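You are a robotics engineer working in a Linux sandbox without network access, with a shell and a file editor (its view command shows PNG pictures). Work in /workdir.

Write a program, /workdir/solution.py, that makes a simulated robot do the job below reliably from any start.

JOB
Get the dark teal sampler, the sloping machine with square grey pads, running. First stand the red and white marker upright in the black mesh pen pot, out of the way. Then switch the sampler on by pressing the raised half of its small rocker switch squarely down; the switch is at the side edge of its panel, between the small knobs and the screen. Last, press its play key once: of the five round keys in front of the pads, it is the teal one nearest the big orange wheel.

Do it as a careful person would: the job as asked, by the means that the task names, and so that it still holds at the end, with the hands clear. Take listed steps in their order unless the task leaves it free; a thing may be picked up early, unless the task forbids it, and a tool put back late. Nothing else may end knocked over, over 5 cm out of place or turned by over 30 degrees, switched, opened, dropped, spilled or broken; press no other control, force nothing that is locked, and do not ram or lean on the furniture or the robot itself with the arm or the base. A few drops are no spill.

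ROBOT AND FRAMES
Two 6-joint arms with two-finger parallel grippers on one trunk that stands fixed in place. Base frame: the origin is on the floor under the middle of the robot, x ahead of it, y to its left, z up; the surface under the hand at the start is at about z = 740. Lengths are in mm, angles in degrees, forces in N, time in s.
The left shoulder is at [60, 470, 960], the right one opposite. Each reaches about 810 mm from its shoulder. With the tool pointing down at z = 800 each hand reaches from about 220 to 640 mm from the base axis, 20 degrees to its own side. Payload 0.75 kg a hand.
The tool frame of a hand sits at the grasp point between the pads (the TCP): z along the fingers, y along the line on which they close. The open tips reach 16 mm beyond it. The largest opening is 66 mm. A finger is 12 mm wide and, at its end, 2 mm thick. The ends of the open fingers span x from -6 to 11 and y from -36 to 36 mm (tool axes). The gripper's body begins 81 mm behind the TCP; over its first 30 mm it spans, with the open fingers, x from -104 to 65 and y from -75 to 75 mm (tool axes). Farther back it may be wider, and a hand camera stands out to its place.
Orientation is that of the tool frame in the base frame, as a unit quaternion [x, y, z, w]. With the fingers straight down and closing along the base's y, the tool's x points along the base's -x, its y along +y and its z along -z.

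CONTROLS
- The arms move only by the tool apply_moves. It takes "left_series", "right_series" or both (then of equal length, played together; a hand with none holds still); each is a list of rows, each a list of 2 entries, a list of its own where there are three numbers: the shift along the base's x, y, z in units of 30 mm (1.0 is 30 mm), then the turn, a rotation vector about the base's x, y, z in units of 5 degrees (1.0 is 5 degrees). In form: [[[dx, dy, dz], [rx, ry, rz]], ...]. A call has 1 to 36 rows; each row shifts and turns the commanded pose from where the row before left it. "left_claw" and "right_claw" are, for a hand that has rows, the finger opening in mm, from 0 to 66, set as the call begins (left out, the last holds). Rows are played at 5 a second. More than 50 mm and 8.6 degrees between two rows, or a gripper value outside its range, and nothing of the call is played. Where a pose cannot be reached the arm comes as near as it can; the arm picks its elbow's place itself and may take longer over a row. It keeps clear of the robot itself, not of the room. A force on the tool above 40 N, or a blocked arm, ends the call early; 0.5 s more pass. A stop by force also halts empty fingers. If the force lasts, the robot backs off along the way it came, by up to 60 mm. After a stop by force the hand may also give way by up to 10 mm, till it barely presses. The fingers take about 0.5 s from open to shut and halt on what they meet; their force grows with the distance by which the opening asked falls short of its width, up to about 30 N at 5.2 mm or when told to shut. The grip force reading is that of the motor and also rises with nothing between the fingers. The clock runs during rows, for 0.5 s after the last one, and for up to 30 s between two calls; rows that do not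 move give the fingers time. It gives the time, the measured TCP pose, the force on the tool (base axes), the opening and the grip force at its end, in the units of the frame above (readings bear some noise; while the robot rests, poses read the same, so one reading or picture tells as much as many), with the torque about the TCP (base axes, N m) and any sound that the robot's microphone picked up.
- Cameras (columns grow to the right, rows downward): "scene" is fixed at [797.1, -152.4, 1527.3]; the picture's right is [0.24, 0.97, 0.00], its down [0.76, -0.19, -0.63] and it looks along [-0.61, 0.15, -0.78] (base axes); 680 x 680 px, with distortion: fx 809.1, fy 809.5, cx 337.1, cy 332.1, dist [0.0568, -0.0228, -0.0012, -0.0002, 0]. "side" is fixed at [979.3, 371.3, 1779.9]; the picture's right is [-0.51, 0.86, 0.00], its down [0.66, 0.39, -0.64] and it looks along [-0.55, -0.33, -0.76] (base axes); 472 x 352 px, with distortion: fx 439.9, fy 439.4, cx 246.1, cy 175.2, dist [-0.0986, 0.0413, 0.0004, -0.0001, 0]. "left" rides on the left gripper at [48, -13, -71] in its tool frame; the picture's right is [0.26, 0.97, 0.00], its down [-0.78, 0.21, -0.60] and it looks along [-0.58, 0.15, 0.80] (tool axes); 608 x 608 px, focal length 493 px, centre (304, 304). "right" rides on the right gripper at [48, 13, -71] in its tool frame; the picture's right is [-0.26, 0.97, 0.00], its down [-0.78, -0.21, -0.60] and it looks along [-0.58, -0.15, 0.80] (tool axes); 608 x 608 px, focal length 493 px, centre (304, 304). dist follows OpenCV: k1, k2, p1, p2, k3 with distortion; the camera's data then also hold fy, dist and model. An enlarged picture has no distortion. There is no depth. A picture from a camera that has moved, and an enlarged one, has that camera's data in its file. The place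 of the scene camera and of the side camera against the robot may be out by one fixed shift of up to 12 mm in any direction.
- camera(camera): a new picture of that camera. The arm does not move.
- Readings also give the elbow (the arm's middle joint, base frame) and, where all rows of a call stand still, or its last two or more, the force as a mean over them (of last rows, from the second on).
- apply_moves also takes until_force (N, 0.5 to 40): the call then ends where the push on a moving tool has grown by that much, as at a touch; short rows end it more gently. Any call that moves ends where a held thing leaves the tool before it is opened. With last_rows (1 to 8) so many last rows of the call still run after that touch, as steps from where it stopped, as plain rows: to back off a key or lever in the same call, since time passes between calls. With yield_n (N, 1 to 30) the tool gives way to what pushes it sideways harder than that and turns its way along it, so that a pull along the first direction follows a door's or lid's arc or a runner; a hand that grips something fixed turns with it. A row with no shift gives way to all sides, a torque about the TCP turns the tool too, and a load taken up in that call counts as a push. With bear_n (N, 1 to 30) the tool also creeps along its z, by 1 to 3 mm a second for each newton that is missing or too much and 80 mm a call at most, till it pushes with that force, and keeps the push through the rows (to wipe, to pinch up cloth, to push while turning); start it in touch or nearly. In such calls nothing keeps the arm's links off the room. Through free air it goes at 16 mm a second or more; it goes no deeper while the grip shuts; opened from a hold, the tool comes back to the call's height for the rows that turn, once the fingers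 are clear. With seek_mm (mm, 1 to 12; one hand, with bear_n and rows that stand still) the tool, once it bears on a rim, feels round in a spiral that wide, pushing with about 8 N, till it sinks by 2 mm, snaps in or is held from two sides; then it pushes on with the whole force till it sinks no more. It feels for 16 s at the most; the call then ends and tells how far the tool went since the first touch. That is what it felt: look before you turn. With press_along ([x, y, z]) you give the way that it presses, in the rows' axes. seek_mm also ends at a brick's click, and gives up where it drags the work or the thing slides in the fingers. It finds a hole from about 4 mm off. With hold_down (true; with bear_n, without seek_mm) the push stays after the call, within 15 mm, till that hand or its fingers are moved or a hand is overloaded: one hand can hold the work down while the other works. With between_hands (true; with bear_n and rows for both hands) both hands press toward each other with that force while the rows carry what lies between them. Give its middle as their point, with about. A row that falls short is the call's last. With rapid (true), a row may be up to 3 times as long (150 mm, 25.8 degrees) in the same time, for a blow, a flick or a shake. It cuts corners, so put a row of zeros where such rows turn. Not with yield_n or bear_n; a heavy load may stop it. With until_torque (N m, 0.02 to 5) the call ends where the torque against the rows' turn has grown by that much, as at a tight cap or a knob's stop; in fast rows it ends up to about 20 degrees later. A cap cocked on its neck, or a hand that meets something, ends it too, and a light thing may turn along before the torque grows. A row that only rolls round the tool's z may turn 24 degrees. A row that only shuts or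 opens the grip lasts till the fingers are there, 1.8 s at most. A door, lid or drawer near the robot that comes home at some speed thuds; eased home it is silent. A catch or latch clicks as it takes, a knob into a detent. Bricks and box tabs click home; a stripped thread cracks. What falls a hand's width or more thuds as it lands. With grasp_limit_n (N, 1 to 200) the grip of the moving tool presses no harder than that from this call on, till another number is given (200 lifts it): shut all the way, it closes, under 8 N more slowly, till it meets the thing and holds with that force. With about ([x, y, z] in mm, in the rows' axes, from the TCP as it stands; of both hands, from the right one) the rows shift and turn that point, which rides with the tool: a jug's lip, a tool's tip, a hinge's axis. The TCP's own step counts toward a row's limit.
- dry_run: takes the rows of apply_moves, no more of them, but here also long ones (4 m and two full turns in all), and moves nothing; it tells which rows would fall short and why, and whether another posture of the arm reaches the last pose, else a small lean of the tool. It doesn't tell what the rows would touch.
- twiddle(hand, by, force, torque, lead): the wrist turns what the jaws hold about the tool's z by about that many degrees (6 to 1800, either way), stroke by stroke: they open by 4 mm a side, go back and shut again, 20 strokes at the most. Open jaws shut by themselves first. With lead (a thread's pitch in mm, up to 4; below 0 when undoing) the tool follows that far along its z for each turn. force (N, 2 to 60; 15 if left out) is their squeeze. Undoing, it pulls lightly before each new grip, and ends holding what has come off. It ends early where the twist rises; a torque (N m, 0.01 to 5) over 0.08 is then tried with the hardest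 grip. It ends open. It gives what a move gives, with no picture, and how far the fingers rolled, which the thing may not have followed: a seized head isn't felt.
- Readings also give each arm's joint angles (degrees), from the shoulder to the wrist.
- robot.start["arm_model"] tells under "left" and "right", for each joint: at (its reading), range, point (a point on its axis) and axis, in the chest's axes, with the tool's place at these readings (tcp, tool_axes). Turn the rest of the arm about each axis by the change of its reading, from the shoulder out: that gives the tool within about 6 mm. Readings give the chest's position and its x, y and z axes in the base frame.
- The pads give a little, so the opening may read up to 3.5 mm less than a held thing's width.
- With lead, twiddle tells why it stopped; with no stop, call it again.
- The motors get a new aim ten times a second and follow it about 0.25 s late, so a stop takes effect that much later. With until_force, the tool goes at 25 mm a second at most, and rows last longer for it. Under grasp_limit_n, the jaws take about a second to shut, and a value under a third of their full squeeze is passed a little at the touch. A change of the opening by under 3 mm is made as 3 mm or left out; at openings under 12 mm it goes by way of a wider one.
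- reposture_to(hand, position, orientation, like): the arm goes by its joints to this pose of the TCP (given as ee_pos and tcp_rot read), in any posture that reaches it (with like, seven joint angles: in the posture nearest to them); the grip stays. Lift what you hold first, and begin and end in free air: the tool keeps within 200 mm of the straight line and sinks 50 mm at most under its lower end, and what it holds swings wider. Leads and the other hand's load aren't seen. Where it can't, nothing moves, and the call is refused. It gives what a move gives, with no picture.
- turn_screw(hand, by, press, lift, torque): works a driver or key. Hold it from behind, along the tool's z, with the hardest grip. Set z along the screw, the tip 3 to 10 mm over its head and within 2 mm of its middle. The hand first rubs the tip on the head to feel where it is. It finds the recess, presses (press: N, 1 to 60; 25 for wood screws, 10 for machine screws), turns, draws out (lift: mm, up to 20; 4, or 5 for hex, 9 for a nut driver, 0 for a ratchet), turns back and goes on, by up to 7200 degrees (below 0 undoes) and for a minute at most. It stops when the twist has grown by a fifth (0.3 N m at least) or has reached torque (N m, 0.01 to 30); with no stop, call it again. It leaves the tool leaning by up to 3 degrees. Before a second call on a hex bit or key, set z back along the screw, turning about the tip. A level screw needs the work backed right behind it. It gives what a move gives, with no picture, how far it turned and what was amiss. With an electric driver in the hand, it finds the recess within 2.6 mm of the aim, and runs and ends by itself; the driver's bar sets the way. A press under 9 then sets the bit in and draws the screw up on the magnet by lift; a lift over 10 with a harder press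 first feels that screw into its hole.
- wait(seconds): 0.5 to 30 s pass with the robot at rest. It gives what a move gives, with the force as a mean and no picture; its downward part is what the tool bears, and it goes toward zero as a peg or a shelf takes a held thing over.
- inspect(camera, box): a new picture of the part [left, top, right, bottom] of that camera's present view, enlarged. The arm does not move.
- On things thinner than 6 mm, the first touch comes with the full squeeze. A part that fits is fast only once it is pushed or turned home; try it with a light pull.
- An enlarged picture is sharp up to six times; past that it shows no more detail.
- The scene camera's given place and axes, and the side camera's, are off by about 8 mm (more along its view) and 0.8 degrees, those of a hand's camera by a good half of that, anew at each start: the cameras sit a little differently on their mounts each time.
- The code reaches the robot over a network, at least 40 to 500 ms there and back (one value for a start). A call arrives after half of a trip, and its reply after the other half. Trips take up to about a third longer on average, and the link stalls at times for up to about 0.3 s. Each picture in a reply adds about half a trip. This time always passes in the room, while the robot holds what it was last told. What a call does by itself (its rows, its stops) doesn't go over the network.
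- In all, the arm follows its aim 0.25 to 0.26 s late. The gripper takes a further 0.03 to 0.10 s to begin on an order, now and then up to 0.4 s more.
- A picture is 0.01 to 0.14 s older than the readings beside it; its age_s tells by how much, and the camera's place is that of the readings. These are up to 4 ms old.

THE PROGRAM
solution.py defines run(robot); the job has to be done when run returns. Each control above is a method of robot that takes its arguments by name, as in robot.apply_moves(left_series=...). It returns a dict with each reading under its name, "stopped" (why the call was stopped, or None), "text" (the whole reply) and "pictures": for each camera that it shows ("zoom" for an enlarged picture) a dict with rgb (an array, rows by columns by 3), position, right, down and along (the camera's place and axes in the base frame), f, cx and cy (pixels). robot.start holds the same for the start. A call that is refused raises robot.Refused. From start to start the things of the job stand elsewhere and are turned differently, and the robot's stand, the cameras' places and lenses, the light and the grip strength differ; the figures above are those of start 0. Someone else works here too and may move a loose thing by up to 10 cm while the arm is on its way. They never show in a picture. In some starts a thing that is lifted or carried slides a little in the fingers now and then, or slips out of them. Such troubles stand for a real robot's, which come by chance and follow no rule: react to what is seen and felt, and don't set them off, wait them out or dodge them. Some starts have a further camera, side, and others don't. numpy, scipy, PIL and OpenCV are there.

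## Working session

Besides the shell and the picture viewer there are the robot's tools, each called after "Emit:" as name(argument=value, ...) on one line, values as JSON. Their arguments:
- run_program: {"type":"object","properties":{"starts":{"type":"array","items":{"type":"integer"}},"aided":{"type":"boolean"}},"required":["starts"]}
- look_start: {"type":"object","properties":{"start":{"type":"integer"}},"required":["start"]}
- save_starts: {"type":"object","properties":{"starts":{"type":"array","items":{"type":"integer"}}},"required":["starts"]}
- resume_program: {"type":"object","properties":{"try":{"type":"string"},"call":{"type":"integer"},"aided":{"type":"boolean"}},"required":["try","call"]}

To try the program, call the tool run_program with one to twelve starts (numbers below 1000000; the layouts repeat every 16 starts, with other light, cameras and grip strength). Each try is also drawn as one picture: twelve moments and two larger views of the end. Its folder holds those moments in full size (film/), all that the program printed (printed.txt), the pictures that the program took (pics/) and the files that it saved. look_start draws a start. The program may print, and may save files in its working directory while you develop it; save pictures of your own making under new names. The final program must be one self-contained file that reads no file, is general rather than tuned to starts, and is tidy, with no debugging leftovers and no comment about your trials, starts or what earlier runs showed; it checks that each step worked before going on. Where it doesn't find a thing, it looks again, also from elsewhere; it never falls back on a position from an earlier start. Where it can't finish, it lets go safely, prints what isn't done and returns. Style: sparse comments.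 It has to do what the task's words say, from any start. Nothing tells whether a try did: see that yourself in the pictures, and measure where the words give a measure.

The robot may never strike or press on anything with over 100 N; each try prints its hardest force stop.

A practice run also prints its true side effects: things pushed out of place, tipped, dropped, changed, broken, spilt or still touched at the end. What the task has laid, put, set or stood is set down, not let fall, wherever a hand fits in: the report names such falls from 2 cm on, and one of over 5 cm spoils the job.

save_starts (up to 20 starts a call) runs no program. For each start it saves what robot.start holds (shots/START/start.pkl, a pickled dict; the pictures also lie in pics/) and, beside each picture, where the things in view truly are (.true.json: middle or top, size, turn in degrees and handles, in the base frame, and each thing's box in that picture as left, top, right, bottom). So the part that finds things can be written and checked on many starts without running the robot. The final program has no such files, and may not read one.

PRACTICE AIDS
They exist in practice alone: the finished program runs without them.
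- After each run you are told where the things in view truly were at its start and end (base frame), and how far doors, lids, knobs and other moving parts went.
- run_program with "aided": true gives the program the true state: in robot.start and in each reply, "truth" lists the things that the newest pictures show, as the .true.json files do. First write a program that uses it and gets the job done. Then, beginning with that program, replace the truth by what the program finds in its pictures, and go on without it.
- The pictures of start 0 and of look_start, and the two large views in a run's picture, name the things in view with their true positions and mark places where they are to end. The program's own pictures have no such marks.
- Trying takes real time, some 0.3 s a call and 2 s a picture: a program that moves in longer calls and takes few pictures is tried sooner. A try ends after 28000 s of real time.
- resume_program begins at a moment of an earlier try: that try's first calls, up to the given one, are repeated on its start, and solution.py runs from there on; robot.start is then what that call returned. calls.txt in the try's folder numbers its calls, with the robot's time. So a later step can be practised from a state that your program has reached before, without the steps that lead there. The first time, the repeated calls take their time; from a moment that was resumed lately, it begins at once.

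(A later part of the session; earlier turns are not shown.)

Emit:
run_program(starts=[26,27,28,29,30,32,33,34], aided=true)

```text
start 26: the program ran to its end; ended at 217 s after 80 calls; force stops 0; side effects: none; picture: runs/034_start26/film.png
truly, at the start (base frame, mm): marker pen middle [278.0, 63.0, 749.0], turned 19.0 degrees; pen pot top [235.0, 211.0, 744.0], turned 51.0 degrees; sampler power switch middle [568.0, -33.0, 822.0], turned to -12.0 degrees (shut -12.0, open 12.0); sampler play key middle [514.0, -246.0, 807.0], slid to -0.0 (shut 0.0, open 2.0); sampler tempo wheel middle [464.0, -100.0, 814.0], turned to 90.0 degrees (shut 0.0, open 270.0); sampler bar key middle [466.0, -146.0, 806.0], slid to -0.0 (shut 0.0, open 2.0); sampler step key middle [475.0, -166.0, 806.0], slid to -0.0 (shut 0.0, open 2.0); sampler loop key middle [489.0, -135.0, 808.0], slid to -0.0 (shut 0.0, open 2.0); sampler tap key middle [485.0, -186.0, 806.0], slid to -0.0 (shut 0.0, open 2.0); sampler song key middle [499.0, -155.0, 808.0], slid to -0.0 (shut 0.0, open 2.0); sampler undo key middle [494.0, -205.0, 806.0], slid to -0.0 (shut 0.0, open 2.0); sampler trim key middle [508.0, -175.0, 808.0], slid to -0.0 (shut 0.0, open 2.0); sampler record gain knob middle [513.0, -59.0, 823.0], turned to 135.0 degrees (shut 0.0, open 270.0); sampler load key middle [517.0, -195.0, 808.0], slid to -0.0 (shut 0.0, open 2.0); sampler volume knob middle [529.0, -92.0, 823.0], turned to 135.0 degrees (shut 0.0, open 270.0); sampler attack slider middle [538.0, -127.0, 820.0], slid to 8.0 (shut 0.0, open 50.0)
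truly, at the end (base frame, mm): marker pen middle [215.0, 201.0, 812.0], turned -180.0 degrees; pen pot top [236.0, 210.0, 744.0], turned 52.0 degrees; sampler power switch middle [568.0, -33.0, 823.0], turned to 12.0 degrees (shut -12.0, open 12.0); sampler play key middle [514.0, -246.0, 807.0], slid to -0.0 (shut 0.0, open 2.0); computer mouse scroll wheel middle [342.0, 320.0, 767.0], turned to -0.0 degrees (shut 0.0, open 360.0); computer keyboard enter key middle [306.0, 554.0, 750.0], slid to -0.0 (shut 0.0, open 2.0); charging pad middle [412.0, 400.0, 745.0], turned -90.0 degrees; computer mouse middle [315.0, 319.0, 761.0], turned -92.0 degrees; sampler save key middle [564.0, -355.0, 807.0], slid to -0.0 (shut 0.0, open 2.0); sampler record key middle [547.0, -318.0, 807.0], slid to -0.0 (shut 0.0, open 2.0); sampler erase key middle [581.0, -391.0, 807.0], slid to -0.0 (shut 0.0, open 2.0); sampler stop key middle [531.0, -282.0, 807.0], slid to -0.0 (shut 0.0, open 2.0); midi keyboard tenor a key middle [581.0, 448.0, 794.0], turned to -0.0 degrees (shut 0.0, open 3.0); midi keyboard tenor g key middle [581.0, 472.0, 794.0], turned to -0.0 degrees (shut 0.0, open 3.0); midi keyboard middle d key middle [576.0, 378.0, 794.0], turned to -0.0 degrees (shut 0.0, open 3.0); midi keyboard tenor b key middle [587.0, 423.0, 794.0], turned to -0.0 degrees (shut 0.0, open 3.0)
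truly, parts that move: sampler power switch turns from -12 (shut) to 12 (open) degrees: -12 at the start, -12 to 12 on the way, 12 at the end; sampler play key slides from 0 (shut) to 2 (open) mm: -0 at the start, -0 to 2 on the way, -0 at the end; sampler tempo wheel turns from 0 (shut) to 270 (open) degrees: 90 at the start, 90 to 90 on the way, 90 at the end; sampler bar key slides from 0 (shut) to 2 (open) mm: -0 at the start, -0 to -0 on the way, -0 at the end; sampler step key slides from 0 (shut) to 2 (open) mm: -0 at the start, -0 to -0 on the way, -0 at the end; sampler loop key slides from 0 (shut) to 2 (open) mm: -0 at the start, -0 to -0 on the way, -0 at the end; sampler tap key slides from 0 (shut) to 2 (open) mm: -0 at the start, -0 to -0 on the way, -0 at the end; sampler song key slides from 0 (shut) to 2 (open) mm: -0 at the start, -0 to -0 on the way, -0 at the end
press r 7 clicks 1
press r 5 clicks 1
Done: the marker stands in the pot, the sampler is on and its play key was pressed.
calls 81 pics 23 cpu 20

start 27: the program ran to its end; ended at 220 s after 78 calls; force stops 0; side effects: none; picture: runs/034_start27/film.png
truly, at the start (base frame, mm): marker pen middle [325.0, 118.0, 749.0], turned -151.0 degrees; pen pot top [398.0, 262.0, 744.0], turned -150.0 degrees; sampler power switch middle [618.0, 17.0, 822.0], turned to -12.0 degrees (shut -12.0, open 12.0); sampler play key middle [564.0, -196.0, 807.0], slid to -0.0 (shut 0.0, open 2.0); sampler tempo wheel middle [514.0, -50.0, 814.0], turned to 90.0 degrees (shut 0.0, open 270.0); sampler bar key middle [516.0, -96.0, 806.0], slid to -0.0 (shut 0.0, open 2.0); pen pot middle [398.0, 262.0, 789.0], turned -150.0 degrees; sampler step key middle [525.0, -116.0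, 806.0], slid to -0.0 (shut 0.0, open 2.0); sampler tap key middle [535.0, -136.0, 806.0], slid to -0.0 (shut 0.0, open 2.0); sampler loop key middle [539.0, -85.0, 808.0], slid to -0.0 (shut 0.0, open 2.0); sampler song key middle [549.0, -105.0, 808.0], slid to -0.0 (shut 0.0, open 2.0); sampler undo key middle [544.0, -156.0, 806.0], slid to -0.0 (shut 0.0, open 2.0); sampler trim key middle [558.0, -125.0, 808.0], slid to -0.0 (shut 0.0, open 2.0); sampler load key middle [567.0, -145.0, 808.0], slid to -0.0 (shut 0.0, open 2.0); drinking glass middle [516.0, 236.0, 799.0], turned -90.0 degrees; sampler record gain knob middle [563.0, -9.0, 823.0], turned to 135.0 degrees (shut 0.0, open 270.0)
truly, at the end (base frame, mm): marker pen middle [408.0, 278.0, 811.0], turned 65.0 degrees; pen pot top [399.0, 261.0, 744.0], turned -150.0 degrees; sampler power switch middle [619.0, 17.0, 823.0], turned to 12.0 degrees (shut -12.0, open 12.0); sampler play key middle [564.0, -196.0, 807.0], slid to -0.0 (shut 0.0, open 2.0); computer mouse scroll wheel middle [392.0, 370.0, 767.0], turned to -0.0 degrees (shut 0.0, open 360.0); computer mouse middle [365.0, 369.0, 761.0], turned -92.0 degrees; charging pad middle [462.0, 450.0, 745.0], turned -90.0 degrees; computer keyboard enter key middle [356.0, 604.0, 750.0], slid to -0.0 (shut 0.0, open 2.0); pen pot middle [399.0, 261.0, 789.0], turned -150.0 degrees; pad controller pad eleven middle [518.0, -604.0, 762.0], slid to -0.0 (shut 0.0, open 2.0); drinking glass middle [516.0, 236.0, 799.0], turned -90.0 degrees; midi keyboard middle d key middle [626.0, 428.0, 794.0], turned to -0.0 degrees (shut 0.0, open 3.0); sampler save key middle [614.0, -305.0, 807.0], slid to -0.0 (shut 0.0, open 2.0); midi keyboard tenor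 a key middle [631.0, 498.0, 794.0], turned to -0.0 degrees (shut 0.0, open 3.0); sampler erase key middle [631.0, -341.0, 807.0], slid to -0.0 (shut 0.0, open 2.0); sampler record key middle [597.0, -268.0, 807.0], slid to -0.0 (shut 0.0, open 2.0)
truly, parts that move: sampler power switch turns from -12 (shut) to 12 (open) degrees: -12 at the start, -12 to 12 on the way, 12 at the end; sampler play key slides from 0 (shut) to 2 (open) mm: -0 at the start, -0 to 2 on the way, -0 at the end; sampler tempo wheel turns from 0 (shut) to 270 (open) degrees: 90 at the start, 90 to 90 on the way, 90 at the end; sampler bar key slides from 0 (shut) to 2 (open) mm: -0 at the start, -0 to -0 on the way, -0 at the end; sampler step key slides from 0 (shut) to 2 (open) mm: -0 at the start, -0 to -0 on the way, -0 at the end; sampler tap key slides from 0 (shut) to 2 (open) mm: -0 at the start, -0 to -0 on the way, -0 at the end; sampler loop key slides from 0 (shut) to 2 (open) mm: -0 at the start, -0 to -0 on the way, -0 at the end; sampler song key slides from 0 (shut) to 2 (open) mm: -0 at the start, -0 to -0 on the way, -0 at the end
press l 7 clicks 1
press r 5 clicks 1
Done: the marker stands in the pot, the sampler is on and its play key was pressed.
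calls 79 pics 22 cpu 17

start 28: the program ran to its end; ended at 263 s after 100 calls; force stops 0; side effects: none; picture: runs/034_start28/film.png
truly, at the start (base frame, mm): marker pen middle [324.0, 140.0, 749.0], turned 63.0 degrees; pen pot top [283.0, 266.0, 744.0], turned -171.0 degrees; sampler power switch middle [618.0, 67.0, 822.0], turned to -12.0 degrees (shut -12.0, open 12.0); sampler play key middle [564.0, -146.0, 807.0], slid to -0.0 (shut 0.0, open 2.0); sampler tempo wheel middle [514.0, 0.0, 814.0], turned to 90.0 degrees (shut 0.0, open 270.0); sampler bar key middle [516.0, -46.0, 806.0], slid to -0.0 (shut 0.0, open 2.0); pen pot middle [283.0, 266.0, 789.0], turned -171.0 degrees; sampler step key middle [525.0, -66.0, 806.0], slid to -0.0 (shut 0.0, open 2.0); sampler tap key middle [535.0, -86.0, 806.0], slid to -0.0 (shut 0.0, open 2.0); sampler loop key middle [539.0, -35.0, 808.0], slid to -0.0 (shut 0.0, open 2.0); sampler song key middle [549.0, -55.0, 808.0], slid to -0.0 (shut 0.0, open 2.0); sampler undo key middle [544.0, -106.0, 806.0], slid to -0.0 (shut 0.0, open 2.0); sampler trim key middle [558.0, -75.0, 808.0], slid to -0.0 (shut 0.0, open 2.0); sampler load key middle [567.0, -95.0, 808.0], slid to -0.0 (shut 0.0, open 2.0); sampler record gain knob middle [563.0, 41.0, 823.0], turned to 135.0 degrees (shut 0.0, open 270.0); sampler volume knob middle [579.0, 8.0, 823.0], turned to 135.0 degrees (shut 0.0, open 270.0)
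truly, at the end (base frame, mm): marker pen middle [281.0, 266.0, 811.0], turned 77.0 degrees; pen pot top [283.0, 266.0, 744.0], turned -171.0 degrees; sampler power switch middle [619.0, 67.0, 823.0], turned to 12.0 degrees (shut -12.0, open 12.0); sampler play key middle [564.0, -146.0, 807.0], slid to -0.0 (shut 0.0, open 2.0); computer mouse scroll wheel middle [392.0, 420.0, 767.0], turned to -0.0 degrees (shut 0.0, open 360.0); computer mouse middle [365.0, 419.0, 761.0], turned -92.0 degrees; pen pot middle [283.0, 266.0, 789.0], turned -171.0 degrees; charging pad middle [462.0, 500.0, 745.0], turned -90.0 degrees; drinking glass middle [516.0, 286.0, 799.0], turned -90.0 degrees; computer keyboard right key middle [316.0, 635.0, 747.0], slid to -0.0 (shut 0.0, open 2.0); pad controller pad eleven middle [518.0, -554.0, 762.0], slid to -0.0 (shut 0.0, open 2.0); computer keyboard up key middle [337.0, 639.0, 748.0], slid to -0.0 (shut 0.0, open 2.0); computer keyboard close bracket key middle [378.0, 647.0, 751.0], slid to -0.0 (shut 0.0, open 2.0); computer keyboard enter key middle [356.0, 654.0, 750.0], slid to -0.0 (shut 0.0, open 2.0); computer keyboard down key middle [312.0, 656.0, 747.0], slid to -0.0 (shut 0.0, open 2.0); computer keyboard slash key middle [333.0, 660.0, 748.0], slid to -0.0 (shut 0.0, open 2.0)
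truly, parts that move: sampler power switch turns from -12 (shut) to 12 (open) degrees: -12 at the start, -12 to 12 on the way, 12 at the end; sampler play key slides from 0 (shut) to 2 (open) mm: -0 at the start, -0 to 2 on the way, -0 at the end; sampler tempo wheel turns from 0 (shut) to 270 (open) degrees: 90 at the start, 90 to 90 on the way, 90 at the end; sampler bar key slides from 0 (shut) to 2 (open) mm: -0 at the start, -0 to -0 on the way, -0 at the end; sampler step key slides from 0 (shut) to 2 (open) mm: -0 at the start, -0 to -0 on the way, -0 at the end; sampler tap key slides from 0 (shut) to 2 (open) mm: -0 at the start, -0 to -0 on the way, -0 at the end; sampler loop key slides from 0 (shut) to 2 (open) mm: -0 at the start, -0 to -0 on the way, -0 at the end; sampler song key slides from 0 (shut) to 2 (open) mm: -0 at the start, -0 to -0 on the way, -0 at the end
lost in check_hold
press l 7 clicks 1
press r 5 clicks 1
Done: the marker stands in the pot, the sampler is on and its play key was pressed.
calls 101 pics 30 cpu 19

start 29: the program ran to its end; ended at 208 s after 78 calls; force stops 0; side effects: none; picture: runs/034_start29/film.png
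truly, at the start (base frame, mm): marker pen middle [351.0, 47.0, 749.0], turned -10.0 degrees; pen pot top [411.0, 141.0, 744.0], turned 76.0 degrees; sampler power switch middle [618.0, -33.0, 822.0], turned to -12.0 degrees (shut -12.0, open 12.0); sampler play key middle [564.0, -246.0, 807.0], slid to -0.0 (shut 0.0, open 2.0); sampler tempo wheel middle [514.0, -100.0, 814.0], turned to 90.0 degrees (shut 0.0, open 270.0); pen pot middle [411.0, 141.0, 789.0], turned 76.0 degrees; sampler bar key middle [516.0, -146.0, 806.0], slid to -0.0 (shut 0.0, open 2.0); sampler step key middle [525.0, -166.0, 806.0], slid to -0.0 (shut 0.0, open 2.0); sampler loop key middle [540.0, -135.0, 808.0], slid to -0.0 (shut 0.0, open 2.0); sampler tap key middle [535.0, -185.0, 806.0], slid to -0.0 (shut 0.0, open 2.0); sampler song key middle [549.0, -155.0, 808.0], slid to -0.0 (shut 0.0, open 2.0); sampler record gain knob middle [563.0, -58.0, 823.0], turned to 135.0 degrees (shut 0.0, open 270.0); sampler undo key middle [544.0, -205.0, 806.0], slid to -0.0 (shut 0.0, open 2.0); sampler trim key middle [558.0, -175.0, 808.0], slid to -0.0 (shut 0.0, open 2.0); sampler volume knob middle [579.0, -92.0, 823.0], turned to 135.0 degrees (shut 0.0, open 270.0); drinking glass middle [516.0, 186.0, 799.0], turned -90.0 degrees
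truly, at the end (base frame, mm): marker pen middle [410.0, 140.0, 811.0], turned 58.0 degrees; pen pot top [411.0, 141.0, 744.0], turned 76.0 degrees; sampler power switch middle [618.0, -33.0, 823.0], turned to 12.0 degrees (shut -12.0, open 12.0); sampler play key middle [564.0, -246.0, 807.0], slid to -0.0 (shut 0.0, open 2.0); computer keyboard enter key middle [356.0, 554.0, 750.0], slid to -0.0 (shut 0.0, open 2.0); computer mouse middle [365.0, 319.0, 761.0], turned -92.0 degrees; charging pad middle [462.0, 400.0, 745.0], turned -90.0 degrees; sampler record key middle [598.0, -318.0, 807.0], slid to -0.0 (shut 0.0, open 2.0); sampler save key middle [614.0, -355.0, 807.0], slid to -0.0 (shut 0.0, open 2.0); sampler stop key middle [581.0, -282.0, 807.0], slid to -0.0 (shut 0.0, open 2.0); computer keyboard middle [333.0, 670.0, 746.0], turned -79.0 degrees; computer keyboard space key middle [289.0, 672.0, 747.0], slid to -0.0 (shut 0.0, open 2.0); sampler erase key middle [631.0, -391.0, 807.0], slid to -0.0 (shut 0.0, open 2.0); midi keyboard tenor a key middle [631.0, 448.0, 794.0], turned to -0.0 degrees (shut 0.0, open 3.0); midi keyboard tenor g key middle [631.0, 472.0, 794.0], turned to -0.0 degrees (shut 0.0, open 3.0); midi keyboard middle d key middle [626.0, 378.0, 794.0], turned to -0.0 degrees (shut 0.0, open 3.0)
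truly, parts that move: sampler power switch turns from -12 (shut) to 12 (open) degrees: -12 at the start, -12 to 12 on the way, 12 at the end; sampler play key slides from 0 (shut) to 2 (open) mm: -0 at the start, -0 to 2 on the way, -0 at the end; sampler tempo wheel turns from 0 (shut) to 270 (open) degrees: 90 at the start, 90 to 90 on the way, 90 at the end; sampler bar key slides from 0 (shut) to 2 (open) mm: -0 at the start, -0 to -0 on the way, -0 at the end; sampler step key slides from 0 (shut) to 2 (open) mm: -0 at the start, -0 to -0 on the way, -0 at the end; sampler loop key slides from 0 (shut) to 2 (open) mm: -0 at the start, -0 to -0 on the way, -0 at the end; sampler tap key slides from 0 (shut) to 2 (open) mm: -0 at the start, -0 to -0 on the way, -0 at the end; sampler song key slides from 0 (shut) to 2 (open) mm: -0 at the start, -0 to -0 on the way, -0 at the end
press r 7 clicks 1
press r 5 clicks 1
Done: the marker stands in the pot, the sampler is on and its play key was pressed.
calls 79 pics 22 cpu 19

start 30: the program ran to its end; ended at 201 s after 74 calls; force stops 0; side effects: none; picture: runs/034_start30/film.png
truly, at the start (base frame, mm): marker pen middle [277.0, 17.0, 749.0], turned 55.0 degrees; pen pot top [310.0, 177.0, 744.0], turned 7.0 degrees; sampler power switch middle [568.0, -33.0, 822.0], turned to -12.0 degrees (shut -12.0, open 12.0); sampler play key middle [514.0, -246.0, 807.0], slid to -0.0 (shut 0.0, open 2.0); pen pot middle [310.0, 177.0, 789.0], turned 7.0 degrees; drinking glass middle [466.0, 186.0, 799.0], turned -90.0 degrees; computer mouse scroll wheel middle [342.0, 321.0, 767.0], turned to -0.0 degrees (shut 0.0, open 360.0); sampler record gain knob middle [513.0, -58.0, 823.0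], turned to 135.0 degrees (shut 0.0, open 270.0); computer mouse middle [315.0, 319.0, 761.0], turned -92.0 degrees; sampler tempo wheel middle [464.0, -100.0, 814.0], turned to 90.0 degrees (shut 0.0, open 270.0); midi keyboard high a key middle [581.0, 119.0, 794.0], turned to -0.0 degrees (shut 0.0, open 3.0); midi keyboard high g key middle [581.0, 143.0, 794.0], turned to -0.0 degrees (shut 0.0, open 3.0); midi keyboard high b key middle [587.0, 94.0, 794.0], turned to -0.0 degrees (shut 0.0, open 3.0); midi keyboard high d key middle [576.0, 213.0, 794.0], turned to -0.0 degrees (shut 0.0, open 3.0); midi keyboard high f key middle [587.0, 168.0, 794.0], turned to -0.0 degrees (shut 0.0, open 3.0); midi keyboard high e key middle [588.0, 188.0, 794.0], turned to -0.0 degrees (shut 0.0, open 3.0)
truly, at the end (base frame, mm): marker pen middle [319.0, 197.0, 812.0], turned 60.0 degrees; pen pot top [310.0, 177.0, 744.0], turned 7.0 degrees; sampler power switch middle [568.0, -33.0, 823.0], turned to 12.0 degrees (shut -12.0, open 12.0); sampler play key middle [514.0, -246.0, 807.0], slid to -0.0 (shut 0.0, open 2.0); computer mouse scroll wheel middle [342.0, 321.0, 767.0], turned to -0.0 degrees (shut 0.0, open 360.0); computer mouse middle [315.0, 319.0, 761.0], turned -92.0 degrees; charging pad middle [412.0, 400.0, 745.0], turned -90.0 degrees; sampler save key middle [564.0, -355.0, 807.0], slid to -0.0 (shut 0.0, open 2.0); sampler record key middle [548.0, -318.0, 807.0], slid to -0.0 (shut 0.0, open 2.0); sampler erase key middle [581.0, -391.0, 807.0], slid to -0.0 (shut 0.0, open 2.0); midi keyboard middle d key middle [576.0, 378.0, 794.0], turned to -0.0 degrees (shut 0.0, open 3.0); sampler stop key middle [531.0, -282.0, 807.0], slid to -0.0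 (shut 0.0, open 2.0); midi keyboard middle c key middle [588.0, 403.0, 794.0], turned to -0.0 degrees (shut 0.0, open 3.0); midi keyboard middle e key middle [588.0, 353.0, 794.0], turned to -0.0 degrees (shut 0.0, open 3.0); pen pot middle [310.0, 177.0, 789.0], turned 7.0 degrees; midi keyboard middle f key middle [587.0, 332.0, 794.0], turned to -0.0 degrees (shut 0.0, open 3.0)
truly, parts that move: sampler power switch turns from -12 (shut) to 12 (open) degrees: -12 at the start, -12 to 12 on the way, 12 at the end; sampler play key slides from 0 (shut) to 2 (open) mm: -0 at the start, -0 to 2 on the way, -0 at the end; computer mouse scroll wheel turns from 0 (shut) to 360 (open) degrees: -0 at the start, -0 to -0 on the way, -0 at the end; sampler record gain knob turns from 0 (shut) to 270 (open) degrees: 135 at the start, 135 to 135 on the way, 135 at the end; sampler tempo wheel turns from 0 (shut) to 270 (open) degrees: 90 at the start, 90 to 90 on the way, 90 at the end; midi keyboard high a key turns from 0 (shut) to 3 (open) degrees: -0 at the start, -0 to -0 on the way, -0 at the end; midi keyboard high g key turns from 0 (shut) to 3 (open) degrees: -0 at the start, -0 to -0 on the way, -0 at the end; midi keyboard high b key turns from 0 (shut) to 3 (open) degrees: -0 at the start, -0 to -0 on the way, -0 at the end
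press r 7 clicks 1
press r 5 clicks 1
Done: the marker stands in the pot, the sampler is on and its play key was pressed.
calls 75 pics 22 cpu 20

start 32: the program ran to its end; ended at 258 s after 97 calls; force stops 0; side effects: none; picture: runs/034_start32/film.png
truly, at the start (base frame, mm): marker pen middle [245.0, 64.0, 749.0], turned -83.0 degrees; pen pot top [332.0, 196.0, 744.0], turned 130.0 degrees; sampler power switch middle [568.0, 17.0, 822.0], turned to -12.0 degrees (shut -12.0, open 12.0); sampler play key middle [514.0, -196.0, 807.0], slid to -0.0 (shut 0.0, open 2.0); sampler tempo wheel middle [464.0, -50.0, 814.0], turned to 90.0 degrees (shut 0.0, open 270.0); sampler bar key middle [466.0, -96.0, 806.0], slid to -0.0 (shut 0.0, open 2.0); sampler step key middle [475.0, -116.0, 806.0], slid to -0.0 (shut 0.0, open 2.0); sampler tap key middle [485.0, -135.0, 806.0], slid to -0.0 (shut 0.0, open 2.0); sampler loop key middle [490.0, -85.0, 808.0], slid to -0.0 (shut 0.0, open 2.0); sampler song key middle [499.0, -105.0, 808.0], slid to -0.0 (shut 0.0, open 2.0); sampler undo key middle [494.0, -155.0, 806.0], slid to -0.0 (shut 0.0, open 2.0); sampler trim key middle [508.0, -125.0, 808.0], slid to -0.0 (shut 0.0, open 2.0); sampler load key middle [517.0, -144.0, 808.0], slid to -0.0 (shut 0.0, open 2.0); sampler volume knob middle [529.0, -42.0, 823.0], turned to 135.0 degrees (shut 0.0, open 270.0); sampler record gain knob middle [513.0, -8.0, 823.0], turned to 135.0 degrees (shut 0.0, open 270.0); sampler attack slider middle [538.0, -77.0, 820.0], slid to 8.0 (shut 0.0, open 50.0)
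truly, at the end (base frame, mm): marker pen middle [335.0, 197.0, 811.0], turned 142.0 degrees; pen pot top [332.0, 196.0, 744.0], turned 130.0 degrees; sampler power switch middle [568.0, 17.0, 823.0], turned to 12.0 degrees (shut -12.0, open 12.0); sampler play key middle [514.0, -196.0, 807.0], slid to -0.0 (shut 0.0, open 2.0); computer mouse scroll wheel middle [342.0, 371.0, 767.0], turned to -0.0 degrees (shut 0.0, open 360.0); computer mouse middle [315.0, 369.0, 761.0], turned -92.0 degrees; pad controller pad eleven middle [468.0, -604.0, 762.0], slid to -0.0 (shut 0.0, open 2.0); drinking glass middle [466.0, 236.0, 799.0], turned -90.0 degrees; sampler erase key middle [581.0, -341.0, 807.0], slid to -0.0 (shut 0.0, open 2.0); sampler save key middle [564.0, -305.0, 807.0], slid to -0.0 (shut 0.0, open 2.0); sampler record key middle [548.0, -268.0, 807.0], slid to -0.0 (shut 0.0, open 2.0); pen pot middle [332.0, 196.0, 789.0], turned 130.0 degrees; sampler stop key middle [531.0, -232.0, 807.0], slid to -0.0 (shut 0.0, open 2.0); pad controller pad twelve middle [518.0, -604.0, 762.0], slid to -0.0 (shut 0.0, open 2.0); pad controller pad six middle [493.0, -650.0, 762.0], slid to -0.0 (shut 0.0, open 2.0); sampler pad five middle [626.0, -320.0, 812.0], slid to -0.0 (shut 0.0, open 2.0)
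truly, parts that move: sampler power switch turns from -12 (shut) to 12 (open) degrees: -12 at the start, -12 to 12 on the way, 12 at the end; sampler play key slides from 0 (shut) to 2 (open) mm: -0 at the start, -0 to 2 on the way, -0 at the end; sampler tempo wheel turns from 0 (shut) to 270 (open) degrees: 90 at the start, 90 to 90 on the way, 90 at the end; sampler bar key slides from 0 (shut) to 2 (open) mm: -0 at the start, -0 to -0 on the way, -0 at the end; sampler step key slides from 0 (shut) to 2 (open) mm: -0 at the start, -0 to -0 on the way, -0 at the end; sampler tap key slides from 0 (shut) to 2 (open) mm: -0 at the start, -0 to -0 on the way, -0 at the end; sampler loop key slides from 0 (shut) to 2 (open) mm: -0 at the start, -0 to -0 on the way, -0 at the end; sampler song key slides from 0 (shut) to 2 (open) mm: -0 at the start, -0 to -0 on the way, -0 at the end
lost in check_hold
press l 7 clicks 1
press r 5 clicks 1
Done: the marker stands in the pot, the sampler is on and its play key was pressed.
calls 98 pics 29 cpu 20

start 33: the program ran to its end; ended at 210 s after 76 calls; force stops 0; side effects: none; picture: runs/034_start33/film.png
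truly, at the start (base frame, mm): marker pen middle [346.0, 64.0, 749.0], turned 50.0 degrees; pen pot top [265.0, 255.0, 744.0], turned 27.0 degrees; sampler power switch middle [618.0, 17.0, 822.0], turned to -12.0 degrees (shut -12.0, open 12.0); sampler play key middle [564.0, -196.0, 807.0], slid to -0.0 (shut 0.0, open 2.0); pen pot middle [265.0, 255.0, 789.0], turned 27.0 degrees; sampler bar key middle [516.0, -96.0, 806.0], slid to -0.0 (shut 0.0, open 2.0); sampler step key middle [525.0, -116.0, 806.0], slid to -0.0 (shut 0.0, open 2.0); sampler tempo wheel middle [514.0, -50.0, 814.0], turned to 90.0 degrees (shut 0.0, open 270.0); sampler tap key middle [535.0, -135.0, 806.0], slid to -0.0 (shut 0.0, open 2.0); sampler undo key middle [544.0, -155.0, 806.0], slid to -0.0 (shut 0.0, open 2.0); sampler loop key middle [540.0, -85.0, 808.0], slid to -0.0 (shut 0.0, open 2.0); drinking glass middle [516.0, 236.0, 799.0], turned -90.0 degrees; sampler song key middle [549.0, -105.0, 808.0], slid to -0.0 (shut 0.0, open 2.0); sampler trim key middle [558.0, -125.0, 808.0], slid to -0.0 (shut 0.0, open 2.0); sampler load key middle [567.0, -144.0, 808.0], slid to -0.0 (shut 0.0, open 2.0); sampler attack slider middle [588.0, -77.0, 820.0], slid to 8.0 (shut 0.0, open 50.0)
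truly, at the end (base frame, mm): marker pen middle [267.0, 277.0, 812.0], turned 99.0 degrees; pen pot top [265.0, 255.0, 744.0], turned 27.0 degrees; sampler power switch middle [618.0, 17.0, 823.0], turned to 12.0 degrees (shut -12.0, open 12.0); sampler play key middle [564.0, -196.0, 807.0], slid to -0.0 (shut 0.0, open 2.0); computer mouse scroll wheel middle [392.0, 371.0, 767.0], turned to -0.0 degrees (shut 0.0, open 360.0); computer mouse middle [365.0, 369.0, 761.0], turned -92.0 degrees; computer keyboard right key middle [316.0, 585.0, 747.0], slid to -0.0 (shut 0.0, open 2.0); computer keyboard up key middle [337.0, 589.0, 748.0], slid to -0.0 (shut 0.0, open 2.0); pen pot middle [265.0, 255.0, 789.0], turned 27.0 degrees; charging pad middle [462.0, 450.0, 745.0], turned -90.0 degrees; computer keyboard close bracket key middle [378.0, 597.0, 751.0], slid to -0.0 (shut 0.0, open 2.0); computer keyboard enter key middle [356.0, 604.0, 750.0], slid to -0.0 (shut 0.0, open 2.0); computer keyboard down key middle [312.0, 606.0, 747.0], slid to -0.0 (shut 0.0, open 2.0); computer keyboard slash key middle [333.0, 610.0, 748.0], slid to -0.0 (shut 0.0, open 2.0); computer keyboard delete key middle [399.0, 601.0, 753.0], slid to -0.0 (shut 0.0, open 2.0); computer keyboard open bracket key middle [374.0, 618.0, 751.0], slid to -0.0 (shut 0.0, open 2.0)
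truly, parts that move: sampler power switch turns from -12 (shut) to 12 (open) degrees: -12 at the start, -12 to 12 on the way, 12 at the end; sampler play key slides from 0 (shut) to 2 (open) mm: -0 at the start, -0 to 2 on the way, -0 at the end; sampler bar key slides from 0 (shut) to 2 (open) mm: -0 at the start, -0 to -0 on the way, -0 at the end; sampler step key slides from 0 (shut) to 2 (open) mm: -0 at the start, -0 to -0 on the way, -0 at the end; sampler tempo wheel turns from 0 (shut) to 270 (open) degrees: 90 at the start, 90 to 90 on the way, 90 at the end; sampler tap key slides from 0 (shut) to 2 (open) mm: -0 at the start, -0 to -0 on the way, -0 at the end; sampler undo key slides from 0 (shut) to 2 (open) mm: -0 at the start, -0 to -0 on the way, -0 at the end; sampler loop key slides from 0 (shut) to 2 (open) mm: -0 at the start, -0 to -0 on the way, -0 at the end
press l 7 clicks 1
press r 5 clicks 1
Done: the marker stands in the pot, the sampler is on and its play key was pressed.
calls 77 pics 22 cpu 16

start 34: the program ran to its end; ended at 224 s after 76 calls; force stops 0; side effects: none; picture: runs/034_start34/film.png
truly, at the start (base frame, mm): marker pen middle [304.0, 139.0, 749.0], turned -158.0 degrees; pen pot top [305.0, 251.0, 744.0], turned 153.0 degrees; sampler power switch middle [568.0, 17.0, 822.0], turned to -12.0 degrees (shut -12.0, open 12.0); sampler play key middle [514.0, -196.0, 807.0], slid to -0.0 (shut 0.0, open 2.0); sampler tempo wheel middle [464.0, -50.0, 814.0], turned to 90.0 degrees (shut 0.0, open 270.0); sampler bar key middle [466.0, -96.0, 806.0], slid to -0.0 (shut 0.0, open 2.0); sampler step key middle [475.0, -116.0, 806.0], slid to -0.0 (shut 0.0, open 2.0); pen pot middle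 [305.0, 251.0, 789.0], turned 153.0 degrees; sampler loop key middle [489.0, -85.0, 808.0], slid to -0.0 (shut 0.0, open 2.0); sampler tap key middle [485.0, -136.0, 806.0], slid to -0.0 (shut 0.0, open 2.0); sampler song key middle [499.0, -105.0, 808.0], slid to -0.0 (shut 0.0, open 2.0); sampler undo key middle [494.0, -155.0, 806.0], slid to -0.0 (shut 0.0, open 2.0); sampler trim key middle [508.0, -125.0, 808.0], slid to -0.0 (shut 0.0, open 2.0); drinking glass middle [466.0, 236.0, 799.0], turned -90.0 degrees; sampler record gain knob middle [513.0, -9.0, 823.0], turned to 135.0 degrees (shut 0.0, open 270.0); sampler load key middle [517.0, -145.0, 808.0], slid to -0.0 (shut 0.0, open 2.0)
truly, at the end (base frame, mm): marker pen middle [306.0, 271.0, 811.0], turned 93.0 degrees; pen pot top [305.0, 251.0, 744.0], turned 153.0 degrees; sampler power switch middle [569.0, 17.0, 823.0], turned to 12.0 degrees (shut -12.0, open 12.0); sampler play key middle [514.0, -196.0, 807.0], slid to -0.0 (shut 0.0, open 2.0); computer mouse scroll wheel middle [342.0, 370.0, 767.0], turned to -0.0 degrees (shut 0.0, open 360.0); computer mouse middle [315.0, 369.0, 761.0], turned -92.0 degrees; charging pad middle [412.0, 450.0, 745.0], turned -90.0 degrees; pen pot middle [305.0, 251.0, 789.0], turned 153.0 degrees; computer keyboard enter key middle [306.0, 604.0, 750.0], slid to -0.0 (shut 0.0, open 2.0); computer keyboard minus key middle [345.0, 622.0, 753.0], slid to -0.0 (shut 0.0, open 2.0); sampler erase key middle [581.0, -341.0, 807.0], slid to -0.0 (shut 0.0, open 2.0); pad controller pad eleven middle [468.0, -604.0, 762.0], slid to -0.0 (shut 0.0, open 2.0); sampler save key middle [564.0, -305.0, 807.0], slid to -0.0 (shut 0.0, open 2.0); midi keyboard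 middle d key middle [576.0, 428.0, 794.0], turned to -0.0 degrees (shut 0.0, open 3.0); sampler record key middle [547.0, -268.0, 807.0], slid to -0.0 (shut 0.0, open 2.0); midi keyboard tenor a key middle [581.0, 498.0, 794.0], turned to -0.0 degrees (shut 0.0, open 3.0)
truly, parts that move: sampler power switch turns from -12 (shut) to 12 (open) degrees: -12 at the start, -12 to 12 on the way, 12 at the end; sampler play key slides from 0 (shut) to 2 (open) mm: -0 at the start, -0 to 2 on the way, -0 at the end; sampler tempo wheel turns from 0 (shut) to 270 (open) degrees: 90 at the start, 90 to 90 on the way, 90 at the end; sampler bar key slides from 0 (shut) to 2 (open) mm: -0 at the start, -0 to -0 on the way, -0 at the end; sampler step key slides from 0 (shut) to 2 (open) mm: -0 at the start, -0 to -0 on the way, -0 at the end; sampler loop key slides from 0 (shut) to 2 (open) mm: -0 at the start, -0 to -0 on the way, -0 at the end; sampler tap key slides from 0 (shut) to 2 (open) mm: -0 at the start, -0 to -0 on the way, -0 at the end; sampler song key slides from 0 (shut) to 2 (open) mm: -0 at the start, -0 to -0 on the way, -0 at the end
press l 7 clicks 1
press r 5 clicks 1
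Done: the marker stands in the pot, the sampler is on and its play key was pressed.
calls 77 pics 22 cpu 16
```

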